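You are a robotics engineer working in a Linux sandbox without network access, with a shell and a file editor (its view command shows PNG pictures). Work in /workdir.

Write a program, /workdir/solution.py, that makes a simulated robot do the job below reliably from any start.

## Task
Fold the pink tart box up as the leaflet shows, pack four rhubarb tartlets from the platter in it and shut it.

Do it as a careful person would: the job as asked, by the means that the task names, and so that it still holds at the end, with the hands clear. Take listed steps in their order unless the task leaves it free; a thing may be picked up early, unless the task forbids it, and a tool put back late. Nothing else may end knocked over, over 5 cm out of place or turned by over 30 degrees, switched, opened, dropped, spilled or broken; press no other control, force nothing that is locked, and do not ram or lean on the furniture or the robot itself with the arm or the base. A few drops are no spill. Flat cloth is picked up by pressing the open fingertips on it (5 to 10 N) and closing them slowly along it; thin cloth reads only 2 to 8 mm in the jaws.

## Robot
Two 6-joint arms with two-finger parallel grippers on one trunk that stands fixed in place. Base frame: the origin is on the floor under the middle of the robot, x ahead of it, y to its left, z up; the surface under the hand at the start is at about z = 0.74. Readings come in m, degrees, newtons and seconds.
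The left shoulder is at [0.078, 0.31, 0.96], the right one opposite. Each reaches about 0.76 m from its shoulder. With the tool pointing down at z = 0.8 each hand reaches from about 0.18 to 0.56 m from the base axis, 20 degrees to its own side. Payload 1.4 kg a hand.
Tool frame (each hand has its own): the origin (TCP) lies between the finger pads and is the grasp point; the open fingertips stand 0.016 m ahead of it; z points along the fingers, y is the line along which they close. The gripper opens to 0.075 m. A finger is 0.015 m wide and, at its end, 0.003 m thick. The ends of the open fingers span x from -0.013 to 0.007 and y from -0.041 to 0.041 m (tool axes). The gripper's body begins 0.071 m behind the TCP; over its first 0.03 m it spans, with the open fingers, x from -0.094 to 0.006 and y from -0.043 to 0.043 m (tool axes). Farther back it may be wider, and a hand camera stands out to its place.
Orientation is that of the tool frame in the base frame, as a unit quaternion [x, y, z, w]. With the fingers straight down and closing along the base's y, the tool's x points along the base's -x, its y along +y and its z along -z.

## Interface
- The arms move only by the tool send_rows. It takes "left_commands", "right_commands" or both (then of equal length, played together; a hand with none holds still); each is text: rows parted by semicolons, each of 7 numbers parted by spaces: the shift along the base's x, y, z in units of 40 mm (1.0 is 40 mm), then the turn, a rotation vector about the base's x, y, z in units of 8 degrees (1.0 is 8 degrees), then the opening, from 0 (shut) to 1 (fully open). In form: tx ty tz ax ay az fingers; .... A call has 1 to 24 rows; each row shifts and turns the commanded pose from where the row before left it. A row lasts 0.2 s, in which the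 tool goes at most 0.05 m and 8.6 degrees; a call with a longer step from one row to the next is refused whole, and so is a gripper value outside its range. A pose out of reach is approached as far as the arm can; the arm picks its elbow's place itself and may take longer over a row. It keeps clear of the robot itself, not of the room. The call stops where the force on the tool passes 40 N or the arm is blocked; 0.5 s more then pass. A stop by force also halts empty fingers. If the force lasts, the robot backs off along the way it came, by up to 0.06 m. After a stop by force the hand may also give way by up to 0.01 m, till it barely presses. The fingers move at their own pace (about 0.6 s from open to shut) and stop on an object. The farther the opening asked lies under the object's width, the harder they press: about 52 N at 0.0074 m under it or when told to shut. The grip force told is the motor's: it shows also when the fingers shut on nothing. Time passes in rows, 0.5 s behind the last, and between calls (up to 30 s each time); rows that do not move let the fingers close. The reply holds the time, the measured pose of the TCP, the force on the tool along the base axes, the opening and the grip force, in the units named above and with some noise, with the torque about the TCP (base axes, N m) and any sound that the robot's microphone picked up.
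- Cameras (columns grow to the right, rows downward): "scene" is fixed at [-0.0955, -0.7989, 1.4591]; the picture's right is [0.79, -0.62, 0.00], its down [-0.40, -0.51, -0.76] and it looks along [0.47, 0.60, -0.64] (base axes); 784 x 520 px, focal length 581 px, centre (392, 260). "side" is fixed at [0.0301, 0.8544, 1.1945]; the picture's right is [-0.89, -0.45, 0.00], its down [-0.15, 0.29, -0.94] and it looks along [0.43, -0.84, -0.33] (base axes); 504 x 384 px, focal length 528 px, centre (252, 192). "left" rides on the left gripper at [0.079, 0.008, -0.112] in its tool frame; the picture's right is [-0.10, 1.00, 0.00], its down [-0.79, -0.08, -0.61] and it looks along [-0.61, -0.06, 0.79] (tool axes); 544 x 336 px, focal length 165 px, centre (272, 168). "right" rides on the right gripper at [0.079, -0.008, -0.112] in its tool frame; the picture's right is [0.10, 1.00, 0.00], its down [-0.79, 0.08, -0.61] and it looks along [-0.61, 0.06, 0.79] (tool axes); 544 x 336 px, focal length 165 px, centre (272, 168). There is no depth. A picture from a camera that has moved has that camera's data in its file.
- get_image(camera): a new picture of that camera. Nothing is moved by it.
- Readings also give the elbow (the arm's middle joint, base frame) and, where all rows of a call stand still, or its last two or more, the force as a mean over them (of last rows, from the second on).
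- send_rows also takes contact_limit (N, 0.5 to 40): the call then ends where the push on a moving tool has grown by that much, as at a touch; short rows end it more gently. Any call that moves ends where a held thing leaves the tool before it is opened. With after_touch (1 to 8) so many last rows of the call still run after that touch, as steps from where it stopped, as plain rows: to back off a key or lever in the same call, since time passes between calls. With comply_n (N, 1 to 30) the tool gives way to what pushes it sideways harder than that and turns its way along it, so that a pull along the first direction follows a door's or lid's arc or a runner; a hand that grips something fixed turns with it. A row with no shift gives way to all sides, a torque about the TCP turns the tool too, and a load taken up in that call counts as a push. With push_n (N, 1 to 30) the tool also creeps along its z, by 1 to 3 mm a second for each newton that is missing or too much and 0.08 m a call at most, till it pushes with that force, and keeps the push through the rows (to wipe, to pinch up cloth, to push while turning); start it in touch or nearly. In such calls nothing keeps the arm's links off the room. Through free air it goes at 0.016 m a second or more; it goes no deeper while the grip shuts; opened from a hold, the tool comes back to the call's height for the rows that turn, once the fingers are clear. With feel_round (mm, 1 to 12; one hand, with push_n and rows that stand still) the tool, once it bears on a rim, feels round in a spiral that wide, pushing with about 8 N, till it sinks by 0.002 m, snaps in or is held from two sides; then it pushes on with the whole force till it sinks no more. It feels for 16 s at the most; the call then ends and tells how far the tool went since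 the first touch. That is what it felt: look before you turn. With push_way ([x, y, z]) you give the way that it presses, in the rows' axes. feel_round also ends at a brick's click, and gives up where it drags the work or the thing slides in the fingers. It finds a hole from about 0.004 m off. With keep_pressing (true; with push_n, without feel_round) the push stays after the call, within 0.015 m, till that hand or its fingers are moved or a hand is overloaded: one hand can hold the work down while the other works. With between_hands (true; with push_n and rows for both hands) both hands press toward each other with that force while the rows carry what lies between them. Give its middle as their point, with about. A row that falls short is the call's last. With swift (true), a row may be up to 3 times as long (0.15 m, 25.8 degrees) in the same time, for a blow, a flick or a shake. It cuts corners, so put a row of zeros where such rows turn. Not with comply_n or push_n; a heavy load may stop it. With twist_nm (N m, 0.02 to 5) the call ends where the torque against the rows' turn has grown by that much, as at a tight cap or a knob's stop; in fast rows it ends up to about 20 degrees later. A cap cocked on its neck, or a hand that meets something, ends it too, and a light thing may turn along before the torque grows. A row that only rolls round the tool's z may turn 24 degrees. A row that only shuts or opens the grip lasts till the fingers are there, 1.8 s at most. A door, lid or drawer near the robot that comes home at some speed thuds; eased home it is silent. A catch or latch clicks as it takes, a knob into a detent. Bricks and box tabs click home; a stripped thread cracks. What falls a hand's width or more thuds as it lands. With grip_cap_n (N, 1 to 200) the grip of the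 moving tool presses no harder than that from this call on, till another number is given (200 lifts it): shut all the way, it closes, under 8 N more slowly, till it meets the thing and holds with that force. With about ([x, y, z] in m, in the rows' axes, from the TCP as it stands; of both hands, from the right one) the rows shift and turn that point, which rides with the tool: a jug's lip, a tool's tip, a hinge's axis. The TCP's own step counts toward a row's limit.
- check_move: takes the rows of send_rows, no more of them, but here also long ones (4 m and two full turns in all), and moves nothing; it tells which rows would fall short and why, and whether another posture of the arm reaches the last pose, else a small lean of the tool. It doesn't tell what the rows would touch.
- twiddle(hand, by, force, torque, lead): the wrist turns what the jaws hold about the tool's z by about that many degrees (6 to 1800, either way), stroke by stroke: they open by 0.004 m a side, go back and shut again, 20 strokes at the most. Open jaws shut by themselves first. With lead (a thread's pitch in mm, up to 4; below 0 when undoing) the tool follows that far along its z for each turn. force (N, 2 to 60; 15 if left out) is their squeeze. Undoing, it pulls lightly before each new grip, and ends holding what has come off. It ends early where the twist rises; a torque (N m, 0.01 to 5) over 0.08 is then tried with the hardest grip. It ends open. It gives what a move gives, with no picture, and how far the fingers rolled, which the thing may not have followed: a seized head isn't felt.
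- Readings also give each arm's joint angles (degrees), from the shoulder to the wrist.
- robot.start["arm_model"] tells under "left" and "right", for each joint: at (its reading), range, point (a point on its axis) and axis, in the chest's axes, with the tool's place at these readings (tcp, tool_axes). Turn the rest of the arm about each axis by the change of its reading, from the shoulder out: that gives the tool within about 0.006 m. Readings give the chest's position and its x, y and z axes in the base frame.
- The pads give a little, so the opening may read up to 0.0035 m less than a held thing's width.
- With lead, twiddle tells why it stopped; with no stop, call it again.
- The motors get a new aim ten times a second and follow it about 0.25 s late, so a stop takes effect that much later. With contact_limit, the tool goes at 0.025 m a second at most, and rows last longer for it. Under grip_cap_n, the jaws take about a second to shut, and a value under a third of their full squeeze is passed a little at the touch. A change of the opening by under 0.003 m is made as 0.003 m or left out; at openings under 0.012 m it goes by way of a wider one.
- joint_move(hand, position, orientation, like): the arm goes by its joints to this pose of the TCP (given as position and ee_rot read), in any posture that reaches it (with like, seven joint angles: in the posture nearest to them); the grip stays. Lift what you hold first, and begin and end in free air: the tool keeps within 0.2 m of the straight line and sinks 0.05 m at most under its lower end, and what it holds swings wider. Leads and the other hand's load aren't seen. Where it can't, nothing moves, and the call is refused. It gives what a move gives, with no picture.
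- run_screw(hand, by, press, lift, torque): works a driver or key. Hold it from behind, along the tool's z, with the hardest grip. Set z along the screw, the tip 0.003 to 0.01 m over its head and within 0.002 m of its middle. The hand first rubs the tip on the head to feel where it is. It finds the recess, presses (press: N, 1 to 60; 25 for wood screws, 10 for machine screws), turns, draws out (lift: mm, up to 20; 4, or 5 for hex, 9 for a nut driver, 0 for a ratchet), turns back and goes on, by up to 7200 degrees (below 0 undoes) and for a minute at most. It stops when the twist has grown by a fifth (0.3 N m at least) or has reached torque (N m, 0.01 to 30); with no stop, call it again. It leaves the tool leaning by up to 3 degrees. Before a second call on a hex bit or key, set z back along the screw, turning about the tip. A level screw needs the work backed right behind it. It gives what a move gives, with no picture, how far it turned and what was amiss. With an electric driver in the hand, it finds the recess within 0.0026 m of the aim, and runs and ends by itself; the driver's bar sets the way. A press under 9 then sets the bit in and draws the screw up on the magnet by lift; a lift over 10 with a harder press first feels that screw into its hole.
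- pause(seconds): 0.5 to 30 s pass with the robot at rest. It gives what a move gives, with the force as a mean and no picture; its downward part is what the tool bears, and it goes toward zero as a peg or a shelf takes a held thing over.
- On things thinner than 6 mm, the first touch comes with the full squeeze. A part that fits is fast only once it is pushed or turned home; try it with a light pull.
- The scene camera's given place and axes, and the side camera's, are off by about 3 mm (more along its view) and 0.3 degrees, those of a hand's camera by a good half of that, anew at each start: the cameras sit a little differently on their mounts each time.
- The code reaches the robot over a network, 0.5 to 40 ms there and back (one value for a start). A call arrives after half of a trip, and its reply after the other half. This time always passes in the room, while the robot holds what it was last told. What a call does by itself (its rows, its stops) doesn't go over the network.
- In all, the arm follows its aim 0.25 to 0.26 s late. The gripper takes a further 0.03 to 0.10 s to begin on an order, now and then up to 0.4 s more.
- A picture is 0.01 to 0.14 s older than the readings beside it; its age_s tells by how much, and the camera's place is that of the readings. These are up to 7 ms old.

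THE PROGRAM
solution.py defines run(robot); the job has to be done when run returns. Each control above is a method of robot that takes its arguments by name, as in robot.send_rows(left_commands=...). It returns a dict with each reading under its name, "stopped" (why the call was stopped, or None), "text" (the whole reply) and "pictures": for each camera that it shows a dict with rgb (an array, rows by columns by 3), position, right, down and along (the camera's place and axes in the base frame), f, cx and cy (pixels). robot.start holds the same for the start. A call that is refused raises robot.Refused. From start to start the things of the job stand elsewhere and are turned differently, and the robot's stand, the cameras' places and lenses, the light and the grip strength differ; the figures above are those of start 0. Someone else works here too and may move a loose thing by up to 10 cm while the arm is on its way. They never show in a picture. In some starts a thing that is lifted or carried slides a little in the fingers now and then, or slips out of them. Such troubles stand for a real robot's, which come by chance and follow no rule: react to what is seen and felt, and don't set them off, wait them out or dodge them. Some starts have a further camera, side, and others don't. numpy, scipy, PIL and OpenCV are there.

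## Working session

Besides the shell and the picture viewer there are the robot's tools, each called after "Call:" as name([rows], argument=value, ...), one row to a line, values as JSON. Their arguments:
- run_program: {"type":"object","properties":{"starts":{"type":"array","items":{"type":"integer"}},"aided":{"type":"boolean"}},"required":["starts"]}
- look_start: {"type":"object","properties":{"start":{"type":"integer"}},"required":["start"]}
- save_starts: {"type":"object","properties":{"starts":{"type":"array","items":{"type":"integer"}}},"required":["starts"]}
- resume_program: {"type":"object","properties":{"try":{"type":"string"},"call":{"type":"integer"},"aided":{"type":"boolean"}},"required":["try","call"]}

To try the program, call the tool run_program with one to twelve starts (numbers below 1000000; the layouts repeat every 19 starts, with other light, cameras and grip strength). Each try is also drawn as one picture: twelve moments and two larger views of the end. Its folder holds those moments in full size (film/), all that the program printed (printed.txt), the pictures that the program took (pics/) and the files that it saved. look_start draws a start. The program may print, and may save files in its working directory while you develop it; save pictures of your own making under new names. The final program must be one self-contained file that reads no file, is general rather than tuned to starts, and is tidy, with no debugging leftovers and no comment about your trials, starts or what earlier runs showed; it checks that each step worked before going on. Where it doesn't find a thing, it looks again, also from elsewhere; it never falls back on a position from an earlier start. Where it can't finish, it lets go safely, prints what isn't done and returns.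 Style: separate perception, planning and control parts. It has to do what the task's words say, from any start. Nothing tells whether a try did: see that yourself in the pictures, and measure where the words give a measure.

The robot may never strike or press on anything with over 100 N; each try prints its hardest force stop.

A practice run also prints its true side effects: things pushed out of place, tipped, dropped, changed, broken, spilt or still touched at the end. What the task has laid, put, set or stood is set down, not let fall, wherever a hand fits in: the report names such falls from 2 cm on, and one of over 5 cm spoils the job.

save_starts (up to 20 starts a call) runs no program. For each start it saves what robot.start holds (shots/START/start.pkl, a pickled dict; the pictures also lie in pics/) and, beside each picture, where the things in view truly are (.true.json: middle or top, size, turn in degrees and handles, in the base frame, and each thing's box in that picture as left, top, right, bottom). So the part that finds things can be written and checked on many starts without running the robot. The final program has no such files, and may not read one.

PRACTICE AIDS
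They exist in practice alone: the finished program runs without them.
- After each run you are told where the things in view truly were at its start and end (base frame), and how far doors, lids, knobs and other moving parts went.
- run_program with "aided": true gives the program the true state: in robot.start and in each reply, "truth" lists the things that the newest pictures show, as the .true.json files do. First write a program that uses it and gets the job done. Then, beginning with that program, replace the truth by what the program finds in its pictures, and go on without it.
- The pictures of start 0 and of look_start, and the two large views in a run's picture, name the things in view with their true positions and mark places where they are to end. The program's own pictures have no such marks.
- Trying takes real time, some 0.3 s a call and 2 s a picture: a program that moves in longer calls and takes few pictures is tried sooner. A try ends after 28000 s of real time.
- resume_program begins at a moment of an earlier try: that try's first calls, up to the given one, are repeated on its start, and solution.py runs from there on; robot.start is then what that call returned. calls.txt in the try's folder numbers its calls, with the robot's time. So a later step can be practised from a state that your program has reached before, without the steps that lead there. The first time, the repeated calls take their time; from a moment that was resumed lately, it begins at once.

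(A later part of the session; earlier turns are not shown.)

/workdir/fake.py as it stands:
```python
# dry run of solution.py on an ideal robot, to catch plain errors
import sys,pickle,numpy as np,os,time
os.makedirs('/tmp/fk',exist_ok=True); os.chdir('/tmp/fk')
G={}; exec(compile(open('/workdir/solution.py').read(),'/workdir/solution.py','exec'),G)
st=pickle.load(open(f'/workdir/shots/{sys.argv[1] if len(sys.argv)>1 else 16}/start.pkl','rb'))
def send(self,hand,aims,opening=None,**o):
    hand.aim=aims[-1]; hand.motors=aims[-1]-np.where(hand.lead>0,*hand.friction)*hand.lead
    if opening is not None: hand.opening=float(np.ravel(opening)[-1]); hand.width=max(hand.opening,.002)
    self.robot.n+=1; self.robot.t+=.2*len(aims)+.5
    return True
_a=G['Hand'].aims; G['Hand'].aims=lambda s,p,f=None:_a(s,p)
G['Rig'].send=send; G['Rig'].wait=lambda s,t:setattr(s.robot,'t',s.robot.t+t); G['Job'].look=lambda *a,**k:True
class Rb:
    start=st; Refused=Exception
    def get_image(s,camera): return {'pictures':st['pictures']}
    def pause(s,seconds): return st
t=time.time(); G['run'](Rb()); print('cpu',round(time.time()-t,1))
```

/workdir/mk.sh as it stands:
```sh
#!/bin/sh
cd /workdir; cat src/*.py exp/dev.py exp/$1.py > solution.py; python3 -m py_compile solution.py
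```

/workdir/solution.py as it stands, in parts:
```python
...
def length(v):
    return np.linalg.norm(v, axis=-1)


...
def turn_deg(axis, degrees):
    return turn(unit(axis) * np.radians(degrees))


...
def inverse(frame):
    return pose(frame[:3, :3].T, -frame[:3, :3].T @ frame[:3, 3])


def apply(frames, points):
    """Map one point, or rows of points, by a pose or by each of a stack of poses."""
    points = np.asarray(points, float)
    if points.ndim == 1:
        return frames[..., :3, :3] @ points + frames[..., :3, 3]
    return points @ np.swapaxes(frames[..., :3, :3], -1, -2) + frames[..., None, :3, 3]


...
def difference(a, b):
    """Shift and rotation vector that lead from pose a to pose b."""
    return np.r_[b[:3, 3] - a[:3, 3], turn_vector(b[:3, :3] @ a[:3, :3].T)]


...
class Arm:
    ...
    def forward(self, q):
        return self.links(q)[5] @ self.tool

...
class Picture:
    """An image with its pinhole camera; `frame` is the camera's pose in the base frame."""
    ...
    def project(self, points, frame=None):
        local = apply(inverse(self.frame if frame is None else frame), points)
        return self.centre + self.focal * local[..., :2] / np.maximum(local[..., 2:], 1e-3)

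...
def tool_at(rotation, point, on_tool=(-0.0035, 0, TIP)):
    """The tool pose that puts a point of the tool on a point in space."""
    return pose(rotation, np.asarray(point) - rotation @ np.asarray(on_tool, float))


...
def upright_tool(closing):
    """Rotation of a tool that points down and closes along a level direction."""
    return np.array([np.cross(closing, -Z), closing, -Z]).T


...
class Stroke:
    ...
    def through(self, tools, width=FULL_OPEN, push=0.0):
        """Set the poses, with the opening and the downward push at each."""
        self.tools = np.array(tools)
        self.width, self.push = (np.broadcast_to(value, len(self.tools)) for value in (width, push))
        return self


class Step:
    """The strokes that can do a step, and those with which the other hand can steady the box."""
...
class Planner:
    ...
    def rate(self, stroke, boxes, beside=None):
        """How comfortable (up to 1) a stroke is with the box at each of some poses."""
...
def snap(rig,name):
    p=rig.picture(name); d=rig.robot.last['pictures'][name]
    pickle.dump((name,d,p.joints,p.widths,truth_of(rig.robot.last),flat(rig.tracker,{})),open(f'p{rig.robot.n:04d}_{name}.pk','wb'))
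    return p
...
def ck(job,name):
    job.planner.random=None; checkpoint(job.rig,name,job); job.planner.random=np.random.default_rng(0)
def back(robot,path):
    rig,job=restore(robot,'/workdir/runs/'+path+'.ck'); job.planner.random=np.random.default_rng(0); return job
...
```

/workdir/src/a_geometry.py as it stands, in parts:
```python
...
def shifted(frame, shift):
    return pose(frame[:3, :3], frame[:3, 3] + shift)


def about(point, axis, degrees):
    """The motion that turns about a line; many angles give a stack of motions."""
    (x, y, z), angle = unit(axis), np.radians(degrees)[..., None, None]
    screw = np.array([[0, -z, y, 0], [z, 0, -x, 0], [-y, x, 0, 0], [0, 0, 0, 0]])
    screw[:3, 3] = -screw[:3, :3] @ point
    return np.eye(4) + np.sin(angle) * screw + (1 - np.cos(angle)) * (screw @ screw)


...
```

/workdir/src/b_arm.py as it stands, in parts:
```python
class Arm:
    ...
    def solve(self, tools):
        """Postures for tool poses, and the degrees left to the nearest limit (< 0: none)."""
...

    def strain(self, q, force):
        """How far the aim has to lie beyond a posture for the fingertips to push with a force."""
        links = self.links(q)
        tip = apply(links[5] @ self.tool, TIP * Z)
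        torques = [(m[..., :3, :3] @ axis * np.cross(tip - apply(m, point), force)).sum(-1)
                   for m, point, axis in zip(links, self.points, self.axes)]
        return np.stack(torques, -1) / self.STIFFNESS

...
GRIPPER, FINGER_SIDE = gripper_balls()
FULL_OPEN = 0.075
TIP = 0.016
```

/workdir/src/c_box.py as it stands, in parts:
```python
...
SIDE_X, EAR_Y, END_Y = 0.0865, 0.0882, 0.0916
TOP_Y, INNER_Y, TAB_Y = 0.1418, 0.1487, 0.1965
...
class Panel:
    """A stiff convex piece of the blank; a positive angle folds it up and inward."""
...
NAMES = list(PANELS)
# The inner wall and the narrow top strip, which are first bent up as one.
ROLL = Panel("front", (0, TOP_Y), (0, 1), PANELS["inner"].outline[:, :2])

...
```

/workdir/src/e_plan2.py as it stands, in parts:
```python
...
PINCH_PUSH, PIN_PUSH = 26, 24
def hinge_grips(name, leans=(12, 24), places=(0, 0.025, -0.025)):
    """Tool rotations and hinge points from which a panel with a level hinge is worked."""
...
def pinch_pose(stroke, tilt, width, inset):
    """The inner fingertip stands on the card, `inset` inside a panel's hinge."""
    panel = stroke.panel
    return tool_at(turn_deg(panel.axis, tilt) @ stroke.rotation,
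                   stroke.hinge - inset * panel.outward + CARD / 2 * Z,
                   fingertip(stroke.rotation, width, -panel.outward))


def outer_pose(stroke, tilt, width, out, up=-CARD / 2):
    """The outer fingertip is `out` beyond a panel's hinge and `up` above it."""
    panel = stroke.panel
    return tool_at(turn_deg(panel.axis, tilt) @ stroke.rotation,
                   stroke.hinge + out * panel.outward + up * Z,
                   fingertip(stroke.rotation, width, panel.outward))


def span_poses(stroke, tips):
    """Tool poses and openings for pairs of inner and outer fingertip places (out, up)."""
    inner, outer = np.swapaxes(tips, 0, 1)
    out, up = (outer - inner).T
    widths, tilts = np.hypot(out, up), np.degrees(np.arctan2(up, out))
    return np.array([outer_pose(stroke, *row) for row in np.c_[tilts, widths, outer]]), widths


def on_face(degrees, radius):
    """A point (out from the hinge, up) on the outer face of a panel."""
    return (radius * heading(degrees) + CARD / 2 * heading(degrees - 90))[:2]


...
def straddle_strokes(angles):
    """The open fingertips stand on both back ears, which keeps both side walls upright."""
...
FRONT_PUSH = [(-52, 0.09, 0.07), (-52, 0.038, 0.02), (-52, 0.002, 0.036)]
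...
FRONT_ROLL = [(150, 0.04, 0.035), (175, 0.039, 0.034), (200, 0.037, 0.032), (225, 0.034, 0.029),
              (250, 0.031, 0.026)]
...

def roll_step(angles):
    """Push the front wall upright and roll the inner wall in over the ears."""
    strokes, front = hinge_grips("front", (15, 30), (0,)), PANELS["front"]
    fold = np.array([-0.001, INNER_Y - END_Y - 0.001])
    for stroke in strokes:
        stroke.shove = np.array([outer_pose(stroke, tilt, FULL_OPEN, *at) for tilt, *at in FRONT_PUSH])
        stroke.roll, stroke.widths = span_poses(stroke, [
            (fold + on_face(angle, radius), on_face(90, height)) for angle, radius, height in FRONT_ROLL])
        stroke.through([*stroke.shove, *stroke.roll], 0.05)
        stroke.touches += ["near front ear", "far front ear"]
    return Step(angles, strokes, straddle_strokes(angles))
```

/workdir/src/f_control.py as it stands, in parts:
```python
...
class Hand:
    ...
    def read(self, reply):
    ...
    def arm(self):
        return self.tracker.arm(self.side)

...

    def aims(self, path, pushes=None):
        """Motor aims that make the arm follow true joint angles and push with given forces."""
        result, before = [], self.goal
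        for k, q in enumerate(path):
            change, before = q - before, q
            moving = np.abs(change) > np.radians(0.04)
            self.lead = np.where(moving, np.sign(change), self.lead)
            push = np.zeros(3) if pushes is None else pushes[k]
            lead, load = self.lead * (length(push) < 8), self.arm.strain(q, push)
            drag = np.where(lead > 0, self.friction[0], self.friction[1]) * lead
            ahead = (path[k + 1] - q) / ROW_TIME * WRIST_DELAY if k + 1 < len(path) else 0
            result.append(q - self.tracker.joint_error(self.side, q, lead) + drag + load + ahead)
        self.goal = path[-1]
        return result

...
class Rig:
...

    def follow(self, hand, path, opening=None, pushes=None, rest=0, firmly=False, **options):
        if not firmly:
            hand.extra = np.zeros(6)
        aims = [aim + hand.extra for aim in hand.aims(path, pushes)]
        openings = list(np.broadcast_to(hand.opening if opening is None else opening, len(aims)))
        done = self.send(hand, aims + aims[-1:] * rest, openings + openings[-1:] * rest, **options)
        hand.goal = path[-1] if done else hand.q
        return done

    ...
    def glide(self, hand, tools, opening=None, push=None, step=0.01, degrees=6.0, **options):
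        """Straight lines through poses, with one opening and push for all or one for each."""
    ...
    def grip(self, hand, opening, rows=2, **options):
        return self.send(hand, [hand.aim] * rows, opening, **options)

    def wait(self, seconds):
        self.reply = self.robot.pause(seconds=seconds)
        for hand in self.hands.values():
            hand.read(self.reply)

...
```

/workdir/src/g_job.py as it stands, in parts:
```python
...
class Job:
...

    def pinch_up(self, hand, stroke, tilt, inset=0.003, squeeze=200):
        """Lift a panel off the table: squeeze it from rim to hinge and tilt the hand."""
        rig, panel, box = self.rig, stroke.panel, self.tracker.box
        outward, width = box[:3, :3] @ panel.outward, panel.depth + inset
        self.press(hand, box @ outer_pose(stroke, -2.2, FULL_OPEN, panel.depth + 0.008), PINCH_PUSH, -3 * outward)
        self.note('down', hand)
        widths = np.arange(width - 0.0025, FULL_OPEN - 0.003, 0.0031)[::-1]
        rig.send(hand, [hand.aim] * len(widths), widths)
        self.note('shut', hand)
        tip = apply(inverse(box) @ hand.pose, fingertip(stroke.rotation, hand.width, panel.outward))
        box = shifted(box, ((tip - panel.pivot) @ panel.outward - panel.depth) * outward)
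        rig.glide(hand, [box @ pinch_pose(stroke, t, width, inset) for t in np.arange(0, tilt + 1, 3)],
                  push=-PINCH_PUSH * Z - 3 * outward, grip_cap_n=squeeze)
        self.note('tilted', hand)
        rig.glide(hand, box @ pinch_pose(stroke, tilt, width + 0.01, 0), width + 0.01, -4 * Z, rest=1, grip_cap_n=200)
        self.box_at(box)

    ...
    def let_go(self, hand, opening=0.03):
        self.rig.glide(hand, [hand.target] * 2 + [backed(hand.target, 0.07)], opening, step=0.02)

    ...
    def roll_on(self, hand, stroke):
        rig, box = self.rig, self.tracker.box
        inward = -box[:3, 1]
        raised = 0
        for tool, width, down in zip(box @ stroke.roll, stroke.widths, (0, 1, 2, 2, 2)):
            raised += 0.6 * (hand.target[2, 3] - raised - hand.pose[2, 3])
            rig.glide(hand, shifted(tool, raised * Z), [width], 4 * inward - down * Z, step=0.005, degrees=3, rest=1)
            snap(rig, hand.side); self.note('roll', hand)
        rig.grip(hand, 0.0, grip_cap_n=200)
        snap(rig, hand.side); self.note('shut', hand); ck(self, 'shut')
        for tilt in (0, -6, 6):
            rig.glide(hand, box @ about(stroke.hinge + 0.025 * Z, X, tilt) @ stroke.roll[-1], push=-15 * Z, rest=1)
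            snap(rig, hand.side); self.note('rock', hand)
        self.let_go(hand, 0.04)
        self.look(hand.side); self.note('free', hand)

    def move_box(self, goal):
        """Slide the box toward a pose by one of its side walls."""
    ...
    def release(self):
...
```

View /workdir/v/a.png

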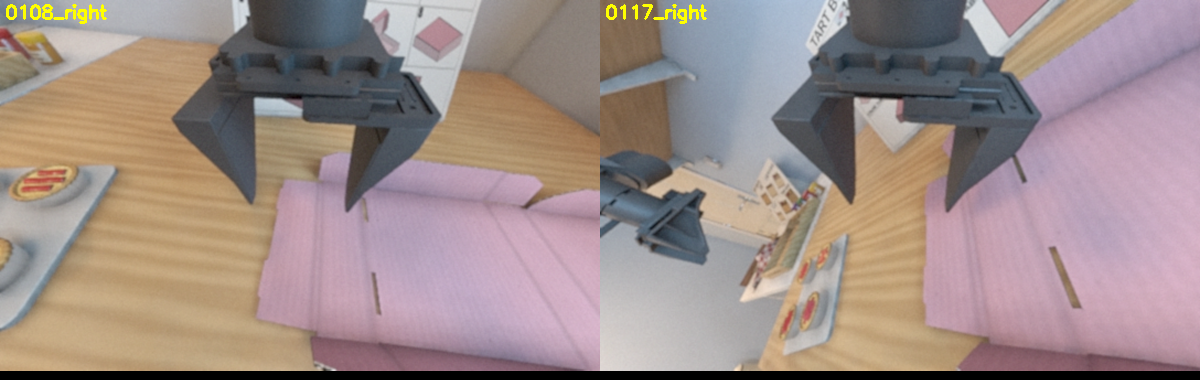

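```bash
cd /workdir && python3 - <<'E'
p='src/c_box.py'; s=open(p).read()
s=s.replace("""# The inner wall and the narrow top strip, which are first bent up as one.
ROLL = Panel("front", (0, TOP_Y),""","""# The inner wall with the narrow top strip, whose two creases bend like one.
ROLL = Panel("front", (0, TOP_Y + 0.002),""")
open(p,'w').write(s)
p='src/g_job.py'; s=open(p).read()
s=s.replace("def pinch_up(self, hand, stroke, tilt, inset=0.003, squeeze=200):","def pinch_up(self, hand, stroke, tilt):")
s=s.replace("panel.outward, panel.depth + inset\n","panel.outward, panel.depth + 0.003\n")
s=s.replace("""pinch_pose(stroke, t, width, inset) for t in np.arange(0, tilt + 1, 3)],
                  push=-PINCH_PUSH * Z - 3 * outward, grip_cap_n=squeeze)""","""pinch_pose(stroke, t, width, 0.003) for t in np.arange(0, tilt + 1, 3)],
                  push=-PINCH_PUSH * Z - 3 * outward)""")
s=s.replace("width + 0.01, -4 * Z, rest=1, grip_cap_n=200)","width + 0.01, -4 * Z, rest=1)")
a=s.index("        for tilt in (0, -6, 6):"); b=s.index("        self.let_go(hand, 0.04)\n        self.look(hand.side); self.note('free', hand)\n\n    def move_box")
s=s[:a]+"""        self.seat(hand, stroke)

    def seat(self, hand, stroke):
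        rig, box = self.rig, self.tracker.box
        rig.glide(hand, box @ stroke.seat[:2], push=-6 * Z, degrees=4, rest=1, grip_cap_n=20)
        snap(rig, hand.side); self.note('leaned', hand)
        rig.glide(hand, box @ stroke.seat[[2, 2, 2]], push=np.outer((10, 18, 26), -Z), degrees=4, rest=1, at=PALM)
        snap(rig, hand.side); snap(rig, 'side'); self.note('pressed', hand); ck(self, 'pressed')
        for cap in (6, 200, 6, 200):
            rig.grip(hand, 0.0, 4, grip_cap_n=cap)
            snap(rig, hand.side); self.note('cap', hand)
        rig.glide(hand, box @ stroke.seat[1], 0.03, rest=1)
"""+s[b:]
open(p,'w').write(s)
p='src/b_arm.py'; s=open(p).read()
s=s.replace('''    def strain(self, q, force):
        """How far the aim has to lie beyond a posture for the fingertips to push with a force."""
        links = self.links(q)
        tip = apply(links[5] @ self.tool, TIP * Z)''','''    def strain(self, q, force, at=TIPS):
        """How far the aim has to lie beyond a posture for a point of the tool to push with a force."""
        links = self.links(q)
        tip = apply(links[5] @ self.tool, at)''')
s=s.replace("FULL_OPEN = 0.075\nTIP = 0.016\n","")
s="FULL_OPEN = 0.075\nTIP = 0.016\nTIPS, PALM = TIP * Z, np.array([-0.09, 0, -0.066])\n\n\n"+s
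open(p,'w').write(s)
p='src/f_control.py'; s=open(p).read()
s=s.replace("def aims(self, path, pushes=None):","def aims(self, path, pushes=None, at=TIPS):").replace("self.arm.strain(q, push)","self.arm.strain(q, push, at)")
s=s.replace("firmly=False, **options):","firmly=False, at=TIPS, **options):").replace("hand.aims(path, pushes)]","hand.aims(path, pushes, at)]")
open(p,'w').write(s)
p='src/e_plan2.py'; s=open(p).read()
a=s.index("def roll_step")
s=s[:a]+'''def roll_step(angles):
    """Push the front wall upright, roll the inner wall in and press it home with the palm."""
    strokes, fold = [], np.array([-0.001, INNER_Y - END_Y - 0.001])
    for stroke in hinge_grips("front", (12,), (0.045, -0.045)):
        if stroke.rotation[0, 0] * stroke.hinge[0] < 0:
            continue
        stroke.shove = np.array([outer_pose(stroke, tilt, FULL_OPEN, *at) for tilt, *at in FRONT_PUSH])
        stroke.roll, stroke.widths = span_poses(stroke, [
            (fold + on_face(angle, radius), on_face(90, height)) for angle, radius, height in FRONT_ROLL])
        upright = upright_tool(stroke.rotation[:, 1])
        stroke.seat = np.array([
            tool_at(upright @ turn_deg(Y, lean), stroke.hinge - 0.0035 * Y + height * Z, (-0.011, 0, TIP))
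            for lean, height in ((10, 0.024), (22, 0.02), (29, 0.016))])
        stroke.touches += ["near front ear", "far front ear", "near", "far"]
        strokes.append(stroke.through([*stroke.shove, *stroke.roll, *stroke.seat], 0.05))
    return Step(angles, strokes, straddle_strokes(angles))


'''
open(p,'w').write(s)
E
./mk.sh e25; python3 fake.py 2>&1| tail -32
cat > t21.py <<'E'
exec(open('solution.py').read())
job=back(None,'060_start16/lifted'); P=job.planner; rig=job.rig; box=job.tracker.box
st=roll_step(job.tracker.angles)
for s in st.strokes:
    print(s.side,s.hinge,s.rotation[:,2].round(2),apply(s.seat[2],PALM),P.rate(s,box[None]))
E
python3 t21.py
```

```text
Traceback (most recent call last):
  File "/workdir/fake.py", line 17, in <module>
    t=time.time(); G['run'](Rb()); print('cpu',round(time.time()-t,1))
                   ~~~~~~~~^^^^^^
  File "/workdir/solution.py", line 1731, in run
    s=job.prepare(roll_step(A())); ck(job,'squared')
  File "/workdir/solution.py", line 1602, in prepare
    self.hold(choice[1])
    ~~~~~~~~~^^^^^^^^^^^
  File "/workdir/solution.py", line 1539, in hold
    return self.square_up(stroke)
           ~~~~~~~~~~~~~~^^^^^^^^
  File "/workdir/solution.py", line 1559, in square_up
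    helper = self.hold(grips[0])
  File "/workdir/solution.py", line 1540, in hold
    hand = self.begin(stroke, 0.0 if stroke.kind == "pin" else 0.04)
  File "/workdir/solution.py", line 1323, in begin
    self.park(other)
    ~~~~~~~~~^^^^^^^
  File "/workdir/solution.py", line 1315, in park
    self.travel(hand, pose(turn_deg(Z, outward) @ DOWN, spot))
    ~~~~~~~~~~~^^^^^^^^^^^^^^^^^^^^^^^^^^^^^^^^^^^^^^^^^^^^^^^
  File "/workdir/solution.py", line 1308, in travel
    if not self.rig.follow(hand, path, opening):
           ~~~~~~~~~~~~~~~^^^^^^^^^^^^^^^^^^^^^
  File "/workdir/solution.py", line 1214, in follow
    aims = [aim + hand.extra for aim in hand.aims(path, pushes, at)]
                                        ~~~~~~~~~^^^^^^^^^^^^^^^^^^
TypeError: <lambda>() takes from 2 to 3 positional arguments but 4 were given
left [-0.045   0.0916  0.    ] [ 0.  0. -1.] [0.0638 0.0881 0.0494] [-0.2999]
left [-0.045   0.0916  0.    ] [-0.21  0.   -0.98] [0.0638 0.0881 0.0494] [0.3293]
left [-0.045   0.0916  0.    ] [ 0.21  0.   -0.98] [0.0638 0.0881 0.0494] [-1.454]
left [0.045  0.0916 0.    ] [ 0.  0. -1.] [-0.0638  0.0881  0.0494] [-0.3429]
left [0.045  0.0916 0.    ] [-0.21  0.   -0.98] [-0.0638  0.0881  0.0494] [-1.5913]
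left [0.045  0.0916 0.    ] [ 0.21  0.   -0.98] [-0.0638  0.0881  0.0494] [0.4022]
right [-0.045   0.0916  0.    ] [ 0.  0. -1.] [0.0638 0.0881 0.0494] [-4.9197]
right [-0.045   0.0916  0.    ] [-0.21  0.   -0.98] [0.0638 0.0881 0.0494] [-5.5209]
right [-0.045   0.0916  0.    ] [ 0.21  0.   -0.98] [0.0638 0.0881 0.0494] [-3.2192]
right [0.045  0.0916 0.    ] [ 0.  0. -1.] [-0.0638  0.0881  0.0494] [-5.5098]
right [0.045  0.0916 0.    ] [-0.21  0.   -0.98] [-0.0638  0.0881  0.0494] [-6.1364]
right [0.045  0.0916 0.    ] [ 0.21  0.   -0.98] [-0.0638  0.0881  0.0494] [-5.5098]
```

```bash
cd /workdir && cat fake.py | cut -c1-220; sed -i 's/lambda s,path,pushes=None/lambda s,path,pushes=None,at=None/; s/lambda self,path,pushes=None/lambda self,path,pushes=None,at=None/' fake.py; python3 fake.py 2>&1| tail -22
```

```text
# dry run of solution.py on an ideal robot, to catch plain errors
import sys,pickle,numpy as np,os,time
os.makedirs('/tmp/fk',exist_ok=True); os.chdir('/tmp/fk')
G={}; exec(compile(open('/workdir/solution.py').read(),'/workdir/solution.py','exec'),G)
st=pickle.load(open(f'/workdir/shots/{sys.argv[1] if len(sys.argv)>1 else 16}/start.pkl','rb'))
def send(self,hand,aims,opening=None,**o):
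    hand.aim=aims[-1]; hand.motors=aims[-1]-np.where(hand.lead>0,*hand.friction)*hand.lead
    if opening is not None: hand.opening=float(np.ravel(opening)[-1]); hand.width=max(hand.opening,.002)
    self.robot.n+=1; self.robot.t+=.2*len(aims)+.5
    return True
_a=G['Hand'].aims; G['Hand'].aims=lambda s,p,f=None:_a(s,p)
G['Rig'].send=send; G['Rig'].wait=lambda s,t:setattr(s.robot,'t',s.robot.t+t); G['Job'].look=lambda *a,**k:True
class Rb:
    start=st; Refused=Exception
    def get_image(s,camera): return {'pictures':st['pictures']}
    def pause(s,seconds): return st
t=time.time(); G['run'](Rb()); print('cpu',round(time.time()-t,1))
    self.hold(choice[1])
    ~~~~~~~~~^^^^^^^^^^^
  File "/workdir/solution.py", line 1539, in hold
    return self.square_up(stroke)
           ~~~~~~~~~~~~~~^^^^^^^^
  File "/workdir/solution.py", line 1559, in square_up
    helper = self.hold(grips[0])
  File "/workdir/solution.py", line 1540, in hold
    hand = self.begin(stroke, 0.0 if stroke.kind == "pin" else 0.04)
  File "/workdir/solution.py", line 1323, in begin
    self.park(other)
    ~~~~~~~~~^^^^^^^
  File "/workdir/solution.py", line 1315, in park
    self.travel(hand, pose(turn_deg(Z, outward) @ DOWN, spot))
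    ~~~~~~~~~~~^^^^^^^^^^^^^^^^^^^^^^^^^^^^^^^^^^^^^^^^^^^^^^^
  File "/workdir/solution.py", line 1308, in travel
    if not self.rig.follow(hand, path, opening):
           ~~~~~~~~~~~~~~~^^^^^^^^^^^^^^^^^^^^^
  File "/workdir/solution.py", line 1214, in follow
    aims = [aim + hand.extra for aim in hand.aims(path, pushes, at)]
                                        ~~~~~~~~~^^^^^^^^^^^^^^^^^^
TypeError: <lambda>() takes from 2 to 3 positional arguments but 4 were given
```

```bash
cd /workdir && sed -i 's/lambda s,p,f=None:_a(s,p)/lambda s,p,*f:_a(s,p)/' fake.py; python3 fake.py 2>&1| tail -12
```

```text
322 shut 48,86,28 t5.5 w2.0 F3,-1,-1 g0 b
CHECKPOINT shut call 322 t 38.4
324 leaned 50,87,23 t0.1 w2.0 F3,-1,-1 g0 b
327 pressed 50,88,18 t-0.1 w2.0 F3,-1,-1 g0 b
CHECKPOINT pressed call 327 t 42.0
329 cap 50,88,18 t-0.1 w2.0 F3,-1,-1 g0 b
331 cap 50,88,18 t-0.1 w2.0 F3,-1,-1 g0 b
333 cap 50,88,18 t-0.1 w2.0 F3,-1,-1 g0 b
335 cap 50,88,18 t-0.1 w2.0 F3,-1,-1 g0 b
337 free 24,88,88 t-0.1 w40.0 F3,-1,-1 g0 b
CHECKPOINT rolled call 339 t 53.59999999999999
cpu 1.0
```

Call:
resume_program(try="runs/060_start16", call=298, aided=true)

```text
start 16: the program ran to its end; ended at 624 s after 50 calls; force stops 0; side effects: none; picture: runs/064_start16/film.png
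truly, at the start (base frame, m): pink tart box middle [0.365, -0.046, 0.741], turned -169.0 degrees; rhubarb tartlet middle [0.386, 0.232, 0.76], turned -79.0 degrees; pink tart box inside top [0.365, -0.047, 0.743], turned -169.0 degrees; rhubarb tartlet middle [0.37, 0.319, 0.76], turned -42.0 degrees; rhubarb tartlet middle [0.294, 0.215, 0.76], turned -5.0 degrees; rhubarb tartlet middle [0.278, 0.302, 0.76], turned 32.0 degrees; pink tart box right front ear middle [0.233, 0.049, 0.741], turned to -0.0 degrees (shut 90.0, open 0.0); pink tart box front wall middle [0.343, 0.069, 0.741], turned to -0.0 degrees (shut 90.0, open 0.0); pink tart box wall top middle [0.338, 0.097, 0.741], turned to -0.0 degrees (shut 90.0, open 0.0); pink tart box inner wall middle [0.333, 0.124, 0.741], turned to 0.0 degrees (shut 90.0, open 0.0); pink tart box right side middle [0.255, -0.066, 0.741], turned to 0.0 degrees (shut 90.0, open 0.0); platter middle [0.332, 0.267, 0.744], turned 101.0 degrees; pink tart box left front ear middle [0.453, 0.09, 0.741], turned to -0.0 degrees (shut 90.0, open 0.0); pink tart box left side middle [0.474, -0.025, 0.741], turned to 0.0 degrees (shut 90.0, open 0.0); pink tart box right back ear middle [0.276, -0.18, 0.741], turned to 0.0 degrees (shut 90.0, open 0.0); pink tart box back wall middle [0.386, -0.161, 0.741], turned to -0.0 degrees (shut 90.0, open 0.0)
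truly, at the end (base frame, m): pink tart box middle [0.405, -0.162, 0.742], turned -166.0 degrees; rhubarb tartlet middle [0.386, 0.232, 0.76], turned -79.0 degrees; pink tart box inside top [0.405, -0.164, 0.743], turned -166.0 degrees; rhubarb tartlet middle [0.37, 0.319, 0.76], turned -42.0 degrees; rhubarb tartlet middle [0.294, 0.215, 0.76], turned -5.0 degrees; rhubarb tartlet middle [0.278, 0.302, 0.76], turned 32.0 degrees; pink tart box inner wall middle [0.38, -0.064, 0.797], turned to 77.7 degrees (shut 90.0, open 0.0); pink tart box wall top middle [0.374, -0.043, 0.785], turned to 26.8 degrees (shut 90.0, open 0.0); pink tart box front wall middle [0.378, -0.058, 0.761], turned to 52.2 degrees (shut 90.0, open 0.0); pink tart box left front ear middle [0.444, -0.057, 0.772], turned to 82.2 degrees (shut 90.0, open 0.0); pink tart box right front ear middle [0.321, -0.088, 0.772], turned to 81.0 degrees (shut 90.0, open 0.0); pink tart box right back ear middle [0.366, -0.269, 0.771], turned to 77.5 degrees (shut 90.0, open 0.0); pink tart box left back ear middle [0.491, -0.235, 0.772], turned to 81.7 degrees (shut 90.0, open 0.0); pink tart box back wall middle [0.434, -0.275, 0.742], turned to 0.0 degrees (shut 90.0, open 0.0); pink tart box left side middle [0.494, -0.139, 0.766], turned to 77.2 degrees (shut 90.0, open 0.0); pink tart box right side middle [0.316, -0.184, 0.766], turned to 78.8 degrees (shut 90.0, open 0.0)
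truly, parts that move: pink tart box right front ear turns from 90 (shut) to 0 (open) degrees: -0 at the start, -0 to 90.2 on the way, 81 at the end; pink tart box front wall turns from 90 (shut) to 0 (open) degrees: -0 at the start, -0 to 90.7 on the way, 52.2 at the end; pink tart box wall top turns from 90 (shut) to 0 (open) degrees: -0 at the start, -0 to 52.6 on the way, 26.8 at the end; pink tart box inner wall turns from 90 (shut) to 0 (open) degrees: 0 at the start, 0 to 139.8 on the way, 77.7 at the end; pink tart box right side turns from 90 (shut) to 0 (open) degrees: 0 at the start, 0 to 92 on the way, 78.8 at the end; pink tart box left front ear turns from 90 (shut) to 0 (open) degrees: -0 at the start, -0 to 90.2 on the way, 82.2 at the end; pink tart box left side turns from 90 (shut) to 0 (open) degrees: 0 at the start, 0 to 92 on the way, 77.2 at the end; pink tart box right back ear turns from 90 (shut) to 0 (open) degrees: 0 at the start, 0 to 81.8 on the way, 77.5 at the end
L0.5 303 held -84,24,31 t-0.9 w2.0 F-2,4,0 g59 b3,0,0 N=91 NF=88 fr=45
L0.2 307 on ears 3,-93,43 t0.7 w75.1 F2,-1,3 g0 b-1,0,0 FB=84 F=92
308 squared 2,-95,41 t0.4 w74.8 F1,0,16 g0 b-1,0,0
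L0.4 310 free -89,60,86 t-1.4 w29.9 F1,-3,0 g0 b0,5,-1 FB=83 NB=80
CHECKPOINT squared call 310 t 582.4
L0.1 314 swung 48,68,69 t52.6 w74.8 F-2,4,0 g1 b-1,0,0 tilt2 FF=90 bk=2 fr=89 NF=90 95 4
314 tilted 48,68,69 t52.6 w74.8 F-2,4,0 g1 b-1,0,0 tilt2
CHECKPOINT shoved call 314 t 592.5
316 roll 49,71,63 t50.7 w56.3 F-3,6,2 g1 b-1,0,0 fr=90
318 roll 49,68,50 t34.7 w50.8 F-4,7,3 g1 b0,0,0 top=4 in=78 bk=0
320 roll 51,70,39 t19.8 w38.6 F-3,6,4 g2 b0,-1,0 top=8 in=102
   ! 321 stopped row 7 (left hand): the held thing left the tool; the command
324 roll 53,73,33 t10.0 w26.4 F-3,7,3 g2 b1,-1,-1 top=10 in=125
326 roll 53,77,31 t7.9 w16.2 F-3,6,4 g14 b1,-3,-1 top=12 in=140
328 shut 53,79,31 t7.2 w11.9 F-2,7,6 g50 b1,-3,-1 top=30 in=134 FB=84
CHECKPOINT shut call 328 t 605.1
330 leaned 52,80,30 t1.6 w11.3 F2,-2,8 g15 b1,-3,-1 top=39 in=129
333 pressed 50,85,23 t-0.3 w10.7 F-2,2,26 g17 b1,-3,-1 top=43 in=128
CHECKPOINT pressed call 333 t 609.6
   ! 334 stopped row 4 (left hand): the arm was blocked; the commanded pose i
336 cap 53,82,30 t0.2 w11.0 F1,0,1 g8 b1,-3,-1
338 cap 53,82,30 t0.0 w8.7 F1,2,0 g59 b1,-3,-1 top=49
340 cap 53,82,30 t0.1 w9.9 F1,-2,0 g8 b1,-3,-1 in=124
342 cap 53,82,30 t0.1 w8.1 F0,1,0 g59 b1,-3,-1 top=53
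L0.1 345 free 20,98,75 t-1.2 w40.3 F1,1,-1 g0 b-1,2,0 in=78 top=27 fr=52
L0.3 CHECKPOINT rolled call 348 t 624.1
```

```bash
cd /workdir && cat > t21.py <<'E'
exec(open('solution.py').read())
from PIL import Image
job=back(None,'064_start16/pressed'); rig=job.rig; box=job.tracker.box
T=inverse(box)@rig.hands['left'].pose; print(T.round(3),apply(T,PALM),np.degrees(np.arccos(-T[2,2])))
d=pickle.load(open('runs/064_start16/p0333_side.pk','rb'))[1]; p=Picture(d); c=p.project(apply(box,(0,.09,.06))).astype(int)
im=d['rgb'][c[1]-60:c[1]+50,c[0]-85:c[0]+85]; im=cv2.resize((255*(im/255)**.7).astype('u1'),None,fx=4,fy=4,interpolation=cv2.INTER_CUBIC)
h=pickle.load(open('runs/064_start16/p0332_left.pk','rb'))[1]['rgb'][::-1,::-1]; h=cv2.resize((255*(h/255)**.7).astype('u1'),(712,440))
Image.fromarray(np.hstack([im,h])).save('v/a.png')
E
python3 t21.py
```

```text
[[ 0.875 -0.023  0.483  0.045]
 [-0.022 -1.    -0.007  0.085]
 [ 0.483 -0.005 -0.875  0.039]
 [ 0.     0.     0.     1.   ]] [-0.0653  0.087   0.0529] 28.89695378384577
```

View /workdir/v/a.png

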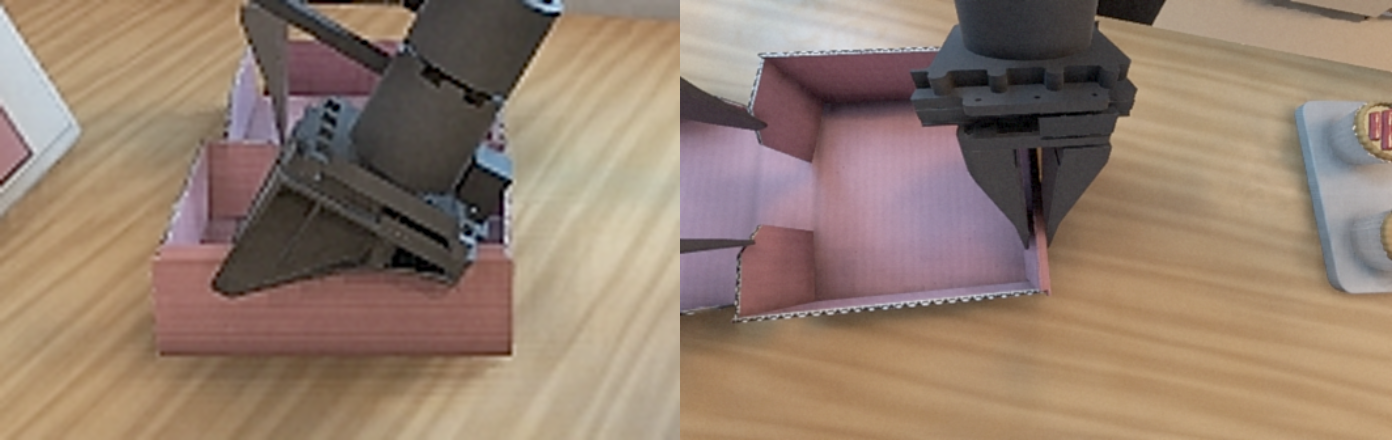

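```bash
cd /workdir && cat > exp/e26.py <<'E'
def run(robot):
    job=back(robot,'064_start16/pressed'); A=lambda: job.tracker.angles; rig=job.rig
    s=job.stroke; hand=rig.hands[s.side]; box=job.tracker.box
    def say(t):
        snap(rig,hand.side); job.note(t,hand,(apply(inverse(box)@hand.pose,PALM)*1e3).round())
    for lean,push,cap in ((0,26,6),(4,28,6),(4,28,200),(4,33,6),(4,33,200)):
        rig.glide(hand,box@s.seat[2]@about((-.011,0,TIP),Y,lean),push=-push*Z,at=PALM,grip_cap_n=cap); rig.wait(1.2); say(f'{lean} {push} {cap}')
    snap(rig,'side')
    rig.glide(hand,hand.pose,0.03,rest=1)
    job.let_go(hand,0.04); job.look(hand.side); job.note('free',hand)
    job.release(); ck(job,'rolled')
E
./mk.sh e26; python3 fake.py 2>&1| tail -2
```

```text
CHECKPOINT rolled call 348 t 15.7
cpu 0.1
```

Call:
resume_program(try="runs/064_start16", call=333, aided=true)

```text
start 16: the program ran to its end; ended at 641 s after 27 calls; force stops 0; side effects: none; picture: runs/065_start16/film.png
truly, at the start (base frame, m): pink tart box middle [0.365, -0.046, 0.741], turned -169.0 degrees; rhubarb tartlet middle [0.386, 0.232, 0.76], turned -79.0 degrees; pink tart box inside top [0.365, -0.047, 0.743], turned -169.0 degrees; rhubarb tartlet middle [0.37, 0.319, 0.76], turned -42.0 degrees; rhubarb tartlet middle [0.294, 0.215, 0.76], turned -5.0 degrees; rhubarb tartlet middle [0.278, 0.302, 0.76], turned 32.0 degrees; pink tart box right front ear middle [0.233, 0.049, 0.741], turned to -0.0 degrees (shut 90.0, open 0.0); pink tart box front wall middle [0.343, 0.069, 0.741], turned to -0.0 degrees (shut 90.0, open 0.0); pink tart box wall top middle [0.338, 0.097, 0.741], turned to -0.0 degrees (shut 90.0, open 0.0); pink tart box inner wall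 middle [0.333, 0.124, 0.741], turned to 0.0 degrees (shut 90.0, open 0.0); pink tart box right side middle [0.255, -0.066, 0.741], turned to 0.0 degrees (shut 90.0, open 0.0); platter middle [0.332, 0.267, 0.744], turned 101.0 degrees; pink tart box left front ear middle [0.453, 0.09, 0.741], turned to -0.0 degrees (shut 90.0, open 0.0); pink tart box left side middle [0.474, -0.025, 0.741], turned to 0.0 degrees (shut 90.0, open 0.0); pink tart box right back ear middle [0.276, -0.18, 0.741], turned to 0.0 degrees (shut 90.0, open 0.0); pink tart box back wall middle [0.386, -0.161, 0.741], turned to -0.0 degrees (shut 90.0, open 0.0)
truly, at the end (base frame, m): pink tart box middle [0.405, -0.162, 0.742], turned -166.0 degrees; rhubarb tartlet middle [0.386, 0.232, 0.76], turned -79.0 degrees; pink tart box inside top [0.405, -0.164, 0.743], turned -166.0 degrees; rhubarb tartlet middle [0.37, 0.319, 0.76], turned -42.0 degrees; rhubarb tartlet middle [0.294, 0.215, 0.76], turned -5.0 degrees; rhubarb tartlet middle [0.278, 0.302, 0.76], turned 32.0 degrees; pink tart box inner wall middle [0.38, -0.065, 0.796], turned to 76.2 degrees (shut 90.0, open 0.0); pink tart box wall top middle [0.374, -0.043, 0.785], turned to 32.0 degrees (shut 90.0, open 0.0); pink tart box front wall middle [0.378, -0.058, 0.761], turned to 52.1 degrees (shut 90.0, open 0.0); pink tart box left front ear middle [0.443, -0.057, 0.772], turned to 83.2 degrees (shut 90.0, open 0.0); pink tart box right front ear middle [0.321, -0.088, 0.771], turned to 81.5 degrees (shut 90.0, open 0.0); pink tart box right back ear middle [0.366, -0.269, 0.771], turned to 77.7 degrees (shut 90.0, open 0.0); pink tart box left back ear middle [0.49, -0.235, 0.771], turned to 81.7 degrees (shut 90.0, open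 0.0); pink tart box back wall middle [0.434, -0.275, 0.742], turned to 0.0 degrees (shut 90.0, open 0.0); pink tart box left side middle [0.493, -0.139, 0.766], turned to 78.5 degrees (shut 90.0, open 0.0); pink tart box right side middle [0.316, -0.185, 0.766], turned to 79.3 degrees (shut 90.0, open 0.0)
truly, parts that move: pink tart box right front ear turns from 90 (shut) to 0 (open) degrees: -0 at the start, -0 to 90.2 on the way, 81.5 at the end; pink tart box front wall turns from 90 (shut) to 0 (open) degrees: -0 at the start, -0 to 90.7 on the way, 52.1 at the end; pink tart box wall top turns from 90 (shut) to 0 (open) degrees: -0 at the start, -0 to 57.9 on the way, 32 at the end; pink tart box inner wall turns from 90 (shut) to 0 (open) degrees: 0 at the start, 0 to 139.8 on the way, 76.2 at the end; pink tart box right side turns from 90 (shut) to 0 (open) degrees: 0 at the start, 0 to 92 on the way, 79.3 at the end; pink tart box left front ear turns from 90 (shut) to 0 (open) degrees: -0 at the start, -0 to 90.2 on the way, 83.2 at the end; pink tart box left side turns from 90 (shut) to 0 (open) degrees: 0 at the start, 0 to 92 on the way, 78.5 at the end; pink tart box right back ear turns from 90 (shut) to 0 (open) degrees: 0 at the start, 0 to 81.8 on the way, 77.7 at the end
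   ! 334 stopped row 1 (left hand): the arm was blocked; the commanded pose i
337 0 26 6 53,82,30 t0.2 w11.0 F1,1,2 g9 b1,-3,-1 [-62.  85.  58.]
   ! 338 stopped row 6 (left hand): the arm was blocked; the commanded pose i
341 4 28 6 53,82,29 t0.3 w11.0 F0,2,4 g7 b1,-3,-1 top=46 in=125 [-63.  84.  58.]
   ! 342 stopped row 6 (left hand): the arm was blocked; the commanded pose i
345 4 28 200 53,82,30 t0.2 w8.1 F1,1,4 g59 b1,-3,-1 top=54 [-63.  84.  58.]
   ! 346 stopped row 6 (left hand): the arm was blocked; the commanded pose i
349 4 33 6 52,82,30 t0.3 w9.0 F1,3,5 g7 b1,-3,-1 top=57 in=121 [-64.  84.  57.]
   ! 350 stopped row 6 (left hand): the arm was blocked; the commanded pose i
353 4 33 200 52,82,31 t0.2 w8.1 F2,2,5 g58 b1,-3,-1 [-64.  84.  58.]
L0.2 357 free 9,90,74 t-1.4 w40.3 F1,-2,-2 g0 b-1,1,0 in=78 top=32 fr=52
L0.3 CHECKPOINT rolled call 360 t 640.8
```

```bash
cd /workdir && sed -n '332,340p' runs/065_start16/calls.txt | cut -c1-420; grep -h -i "blocked" runs/*/calls.txt | cut -c1-60 | sort | uniq | wc -l; cat > t21.py <<'E'
exec(open('solution.py').read())
for c in ('064_start16/pressed','030_start16/down'):
    job=back(None,c); rig=job.rig
    for h in rig.hands.values():
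        d=difference(h.model.forward(h.motors),h.model.forward(h.aim)); print(c,h.side,(d[:3]*1e3).round(),np.degrees(length(d[3:])).round(1),np.degrees(h.aim-h.motors).round(1))
E
python3 t21.py
```

```text
332 609.6 s get_image
333 609.7 s get_image
334 611.4 s send_rows
335 612.4 s send_rows
336 614.1 s pause
337 614.1 s get_image
338 616.4 s send_rows
339 617.3 s send_rows
340 619.0 s pause
0
064_start16/pressed left [-32.  57. -89.] 14.0 [-0.2  8.3  4.5  1.6 -1.1  1.2]
064_start16/pressed right [-19. -19. -45.] 8.6 [ 0.   4.6  2.1 -3.2  7.8  0.2]
030_start16/down left [-0.  0.  0.] 0.0 [-0.  0. -0. -0.  0. -0.]
030_start16/down right [ 20.  15. -18.] 6.5 [-0.2  2.7  0.4 -9.7 -1.  -0.5]
```

```bash
cd /workdir && cat > exp/e26.py <<'E'
def run(robot):
    job=back(robot,'064_start16/pressed'); A=lambda: job.tracker.angles; rig=job.rig
    s=job.stroke; hand=rig.hands[s.side]; box=job.tracker.box
    def say(t):
        d=difference(hand.model.forward(hand.motors),hand.model.forward(hand.aim))
        snap(rig,hand.side); job.note(t,hand,(apply(inverse(box)@hand.pose,PALM)*1e3).round()[2],round(length(d[:3])*1e3))
    for lean,push,cap in ((0,12,6),(4,12,5),(8,12,5),(8,14,200),(8,15,5),(8,16,200),(8,18,5),(8,20,200)):
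        T=box@s.seat[2]@about((-.011,0,TIP),Y,lean); T=shifted(T,(apply(hand.pose,PALM)-apply(T,PALM))*Z)
        rig.glide(hand,T,push=-push*Z,at=PALM,grip_cap_n=cap); rig.wait(1.2); say(f'{lean} {push} {cap}')
        if rig.reply['stopped']: print(rig.reply['stopped'])
    snap(rig,'side')
    rig.glide(hand,hand.pose,0.03,rest=1)
    job.let_go(hand,0.04); job.look(hand.side); job.note('free',hand)
    job.release(); ck(job,'rolled')
E
./mk.sh e26; python3 fake.py 2>&1| tail -2
```

```text
CHECKPOINT rolled call 354 t 21.799999999999994
cpu 0.1
```

Call:
resume_program(try="runs/064_start16", call=333, aided=true)

```text
start 16: the program ran to its end; ended at 650 s after 37 calls; force stops 0; side effects: none; picture: runs/066_start16/film.png
truly, at the start (base frame, m): pink tart box middle [0.365, -0.046, 0.741], turned -169.0 degrees; rhubarb tartlet middle [0.386, 0.232, 0.76], turned -79.0 degrees; pink tart box inside top [0.365, -0.047, 0.743], turned -169.0 degrees; rhubarb tartlet middle [0.37, 0.319, 0.76], turned -42.0 degrees; rhubarb tartlet middle [0.294, 0.215, 0.76], turned -5.0 degrees; rhubarb tartlet middle [0.278, 0.302, 0.76], turned 32.0 degrees; pink tart box right front ear middle [0.233, 0.049, 0.741], turned to -0.0 degrees (shut 90.0, open 0.0); pink tart box front wall middle [0.343, 0.069, 0.741], turned to -0.0 degrees (shut 90.0, open 0.0); pink tart box wall top middle [0.338, 0.097, 0.741], turned to -0.0 degrees (shut 90.0, open 0.0); pink tart box inner wall middle [0.333, 0.124, 0.741], turned to 0.0 degrees (shut 90.0, open 0.0); pink tart box right side middle [0.255, -0.066, 0.741], turned to 0.0 degrees (shut 90.0, open 0.0); platter middle [0.332, 0.267, 0.744], turned 101.0 degrees; pink tart box left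 front ear middle [0.453, 0.09, 0.741], turned to -0.0 degrees (shut 90.0, open 0.0); pink tart box left side middle [0.474, -0.025, 0.741], turned to 0.0 degrees (shut 90.0, open 0.0); pink tart box right back ear middle [0.276, -0.18, 0.741], turned to 0.0 degrees (shut 90.0, open 0.0); pink tart box back wall middle [0.386, -0.161, 0.741], turned to -0.0 degrees (shut 90.0, open 0.0)
truly, at the end (base frame, m): pink tart box middle [0.404, -0.162, 0.742], turned -165.0 degrees; rhubarb tartlet middle [0.386, 0.232, 0.76], turned -79.0 degrees; pink tart box inside top [0.405, -0.163, 0.743], turned -165.0 degrees; rhubarb tartlet middle [0.37, 0.319, 0.76], turned -42.0 degrees; rhubarb tartlet middle [0.294, 0.215, 0.76], turned -5.0 degrees; rhubarb tartlet middle [0.278, 0.302, 0.76], turned 32.0 degrees; pink tart box inner wall middle [0.378, -0.064, 0.798], turned to 77.7 degrees (shut 90.0, open 0.0); pink tart box wall top middle [0.373, -0.043, 0.784], turned to 24.1 degrees (shut 90.0, open 0.0); pink tart box front wall middle [0.377, -0.058, 0.761], turned to 52.2 degrees (shut 90.0, open 0.0); pink tart box left front ear middle [0.442, -0.056, 0.772], turned to 82.2 degrees (shut 90.0, open 0.0); pink tart box right front ear middle [0.319, -0.088, 0.772], turned to 80.9 degrees (shut 90.0, open 0.0); pink tart box left back ear middle [0.491, -0.234, 0.772], turned to 81.7 degrees (shut 90.0, open 0.0); pink tart box right back ear middle [0.366, -0.268, 0.771], turned to 79.6 degrees (shut 90.0, open 0.0); pink tart box back wall middle [0.434, -0.275, 0.742], turned to 0.0 degrees (shut 90.0, open 0.0); pink tart box left side middle [0.493, -0.138, 0.766], turned to 77.2 degrees (shut 90.0, open 0.0); pink tart box right side middle [0.316, -0.185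, 0.766], turned to 78.8 degrees (shut 90.0, open 0.0)
truly, parts that move: pink tart box right front ear turns from 90 (shut) to 0 (open) degrees: -0 at the start, -0 to 80.9 on the way, 80.9 at the end; pink tart box front wall turns from 90 (shut) to 0 (open) degrees: -0 at the start, -0 to 90.7 on the way, 52.2 at the end; pink tart box wall top turns from 90 (shut) to 0 (open) degrees: -0 at the start, -0 to 44.8 on the way, 24.1 at the end; pink tart box inner wall turns from 90 (shut) to 0 (open) degrees: 0 at the start, 0 to 129.1 on the way, 77.7 at the end; pink tart box right side turns from 90 (shut) to 0 (open) degrees: 0 at the start, 0 to 92 on the way, 78.8 at the end; pink tart box left front ear turns from 90 (shut) to 0 (open) degrees: -0 at the start, -0 to 82.2 on the way, 82.2 at the end; pink tart box left side turns from 90 (shut) to 0 (open) degrees: 0 at the start, 0 to 92 on the way, 77.2 at the end; pink tart box right back ear turns from 90 (shut) to 0 (open) degrees: 0 at the start, 0 to 80.1 on the way, 79.6 at the end
336 0 12 6 52,83,26 t-0.0 w11.0 F-1,-1,14 g9 b1,-3,-1 55.0 57
   ! 337 stopped row 4 (left hand): the arm was blocked; the commanded pose i
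340 4 12 5 53,82,30 t0.8 w11.0 F1,1,1 g8 b1,-3,-1 top=44 in=126 58.0 0
   ! 341 stopped row 4 (left hand): the arm was blocked; the commanded pose i
344 8 12 5 55,83,39 t0.2 w10.4 F0,2,1 g4 b1,-3,-1 top=42 59.0 0
   ! 345 stopped row 4 (left hand): the arm was blocked; the commanded pose i
348 8 14 200 54,84,39 t0.1 w8.4 F0,2,1 g58 b1,-3,-1 in=129 59.0 0
   ! 349 stopped row 4 (left hand): the arm was blocked; the commanded pose i
352 8 15 5 54,83,39 t0.2 w9.9 F0,0,2 g8 b1,-3,0 in=126 59.0 0
   ! 353 stopped row 4 (left hand): the arm was blocked; the commanded pose i
356 8 16 200 54,84,39 t0.3 w8.4 F-1,0,0 g60 b0,-2,0 top=44 in=128 58.0 0
   ! 357 stopped row 4 (left hand): the arm was blocked; the commanded pose i
360 8 18 5 54,84,39 t0.4 w9.6 F1,1,1 g9 b0,-2,0 in=126 58.0 0
363 8 20 200 49,83,35 t0.3 w8.4 F4,0,19 g59 b0,-2,0 in=128 56.0 79
L0.3 367 free 8,90,84 t-1.3 w39.4 F1,0,-1 g0 b0,1,0 in=78 top=24 fr=52
L0.3 CHECKPOINT rolled call 370 t 650.2
```

```bash
cd /workdir && cat > exp/e26.py <<'E'
def run(robot):
    job=back(robot,'064_start16/pressed'); A=lambda: job.tracker.angles; rig=job.rig
    s=job.stroke; hand=rig.hands[s.side]; box=job.tracker.box
    def say(t):
        d=difference(hand.model.forward(hand.motors),hand.model.forward(hand.aim))
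        snap(rig,hand.side); job.note(t,hand,(apply(inverse(box)@hand.pose,PALM)*1e3).round()[2],round(length(d[:3])*1e3),rig.robot.t)
    T=hand.pose
    for push,light in ((20,.008),(26,.0085),(30,.009)):
        W=[0,0]+[light]*3+[0]*2+[light]*3+[0]*2+[light]*3+[0]*2+[light]*5
        P=[10]+[push]*(len(W)-3)+[10,4]
        rig.follow(hand,[hand.arm.solve(T)[0]]*len(W),W,np.outer(P,-Z-0.2*box[:3,1]),at=PALM,grip_cap_n=200); say(f'{push} {light}')
    rig.glide(hand,hand.pose,0.03,rest=1)
    job.let_go(hand,0.04); job.look(hand.side); job.note('free',hand)
    job.release(); ck(job,'rolled')
E
./mk.sh e26; python3 fake.py 2>&1| tail -2
```

```text
CHECKPOINT rolled call 343 t 20.5
cpu 0.1
```

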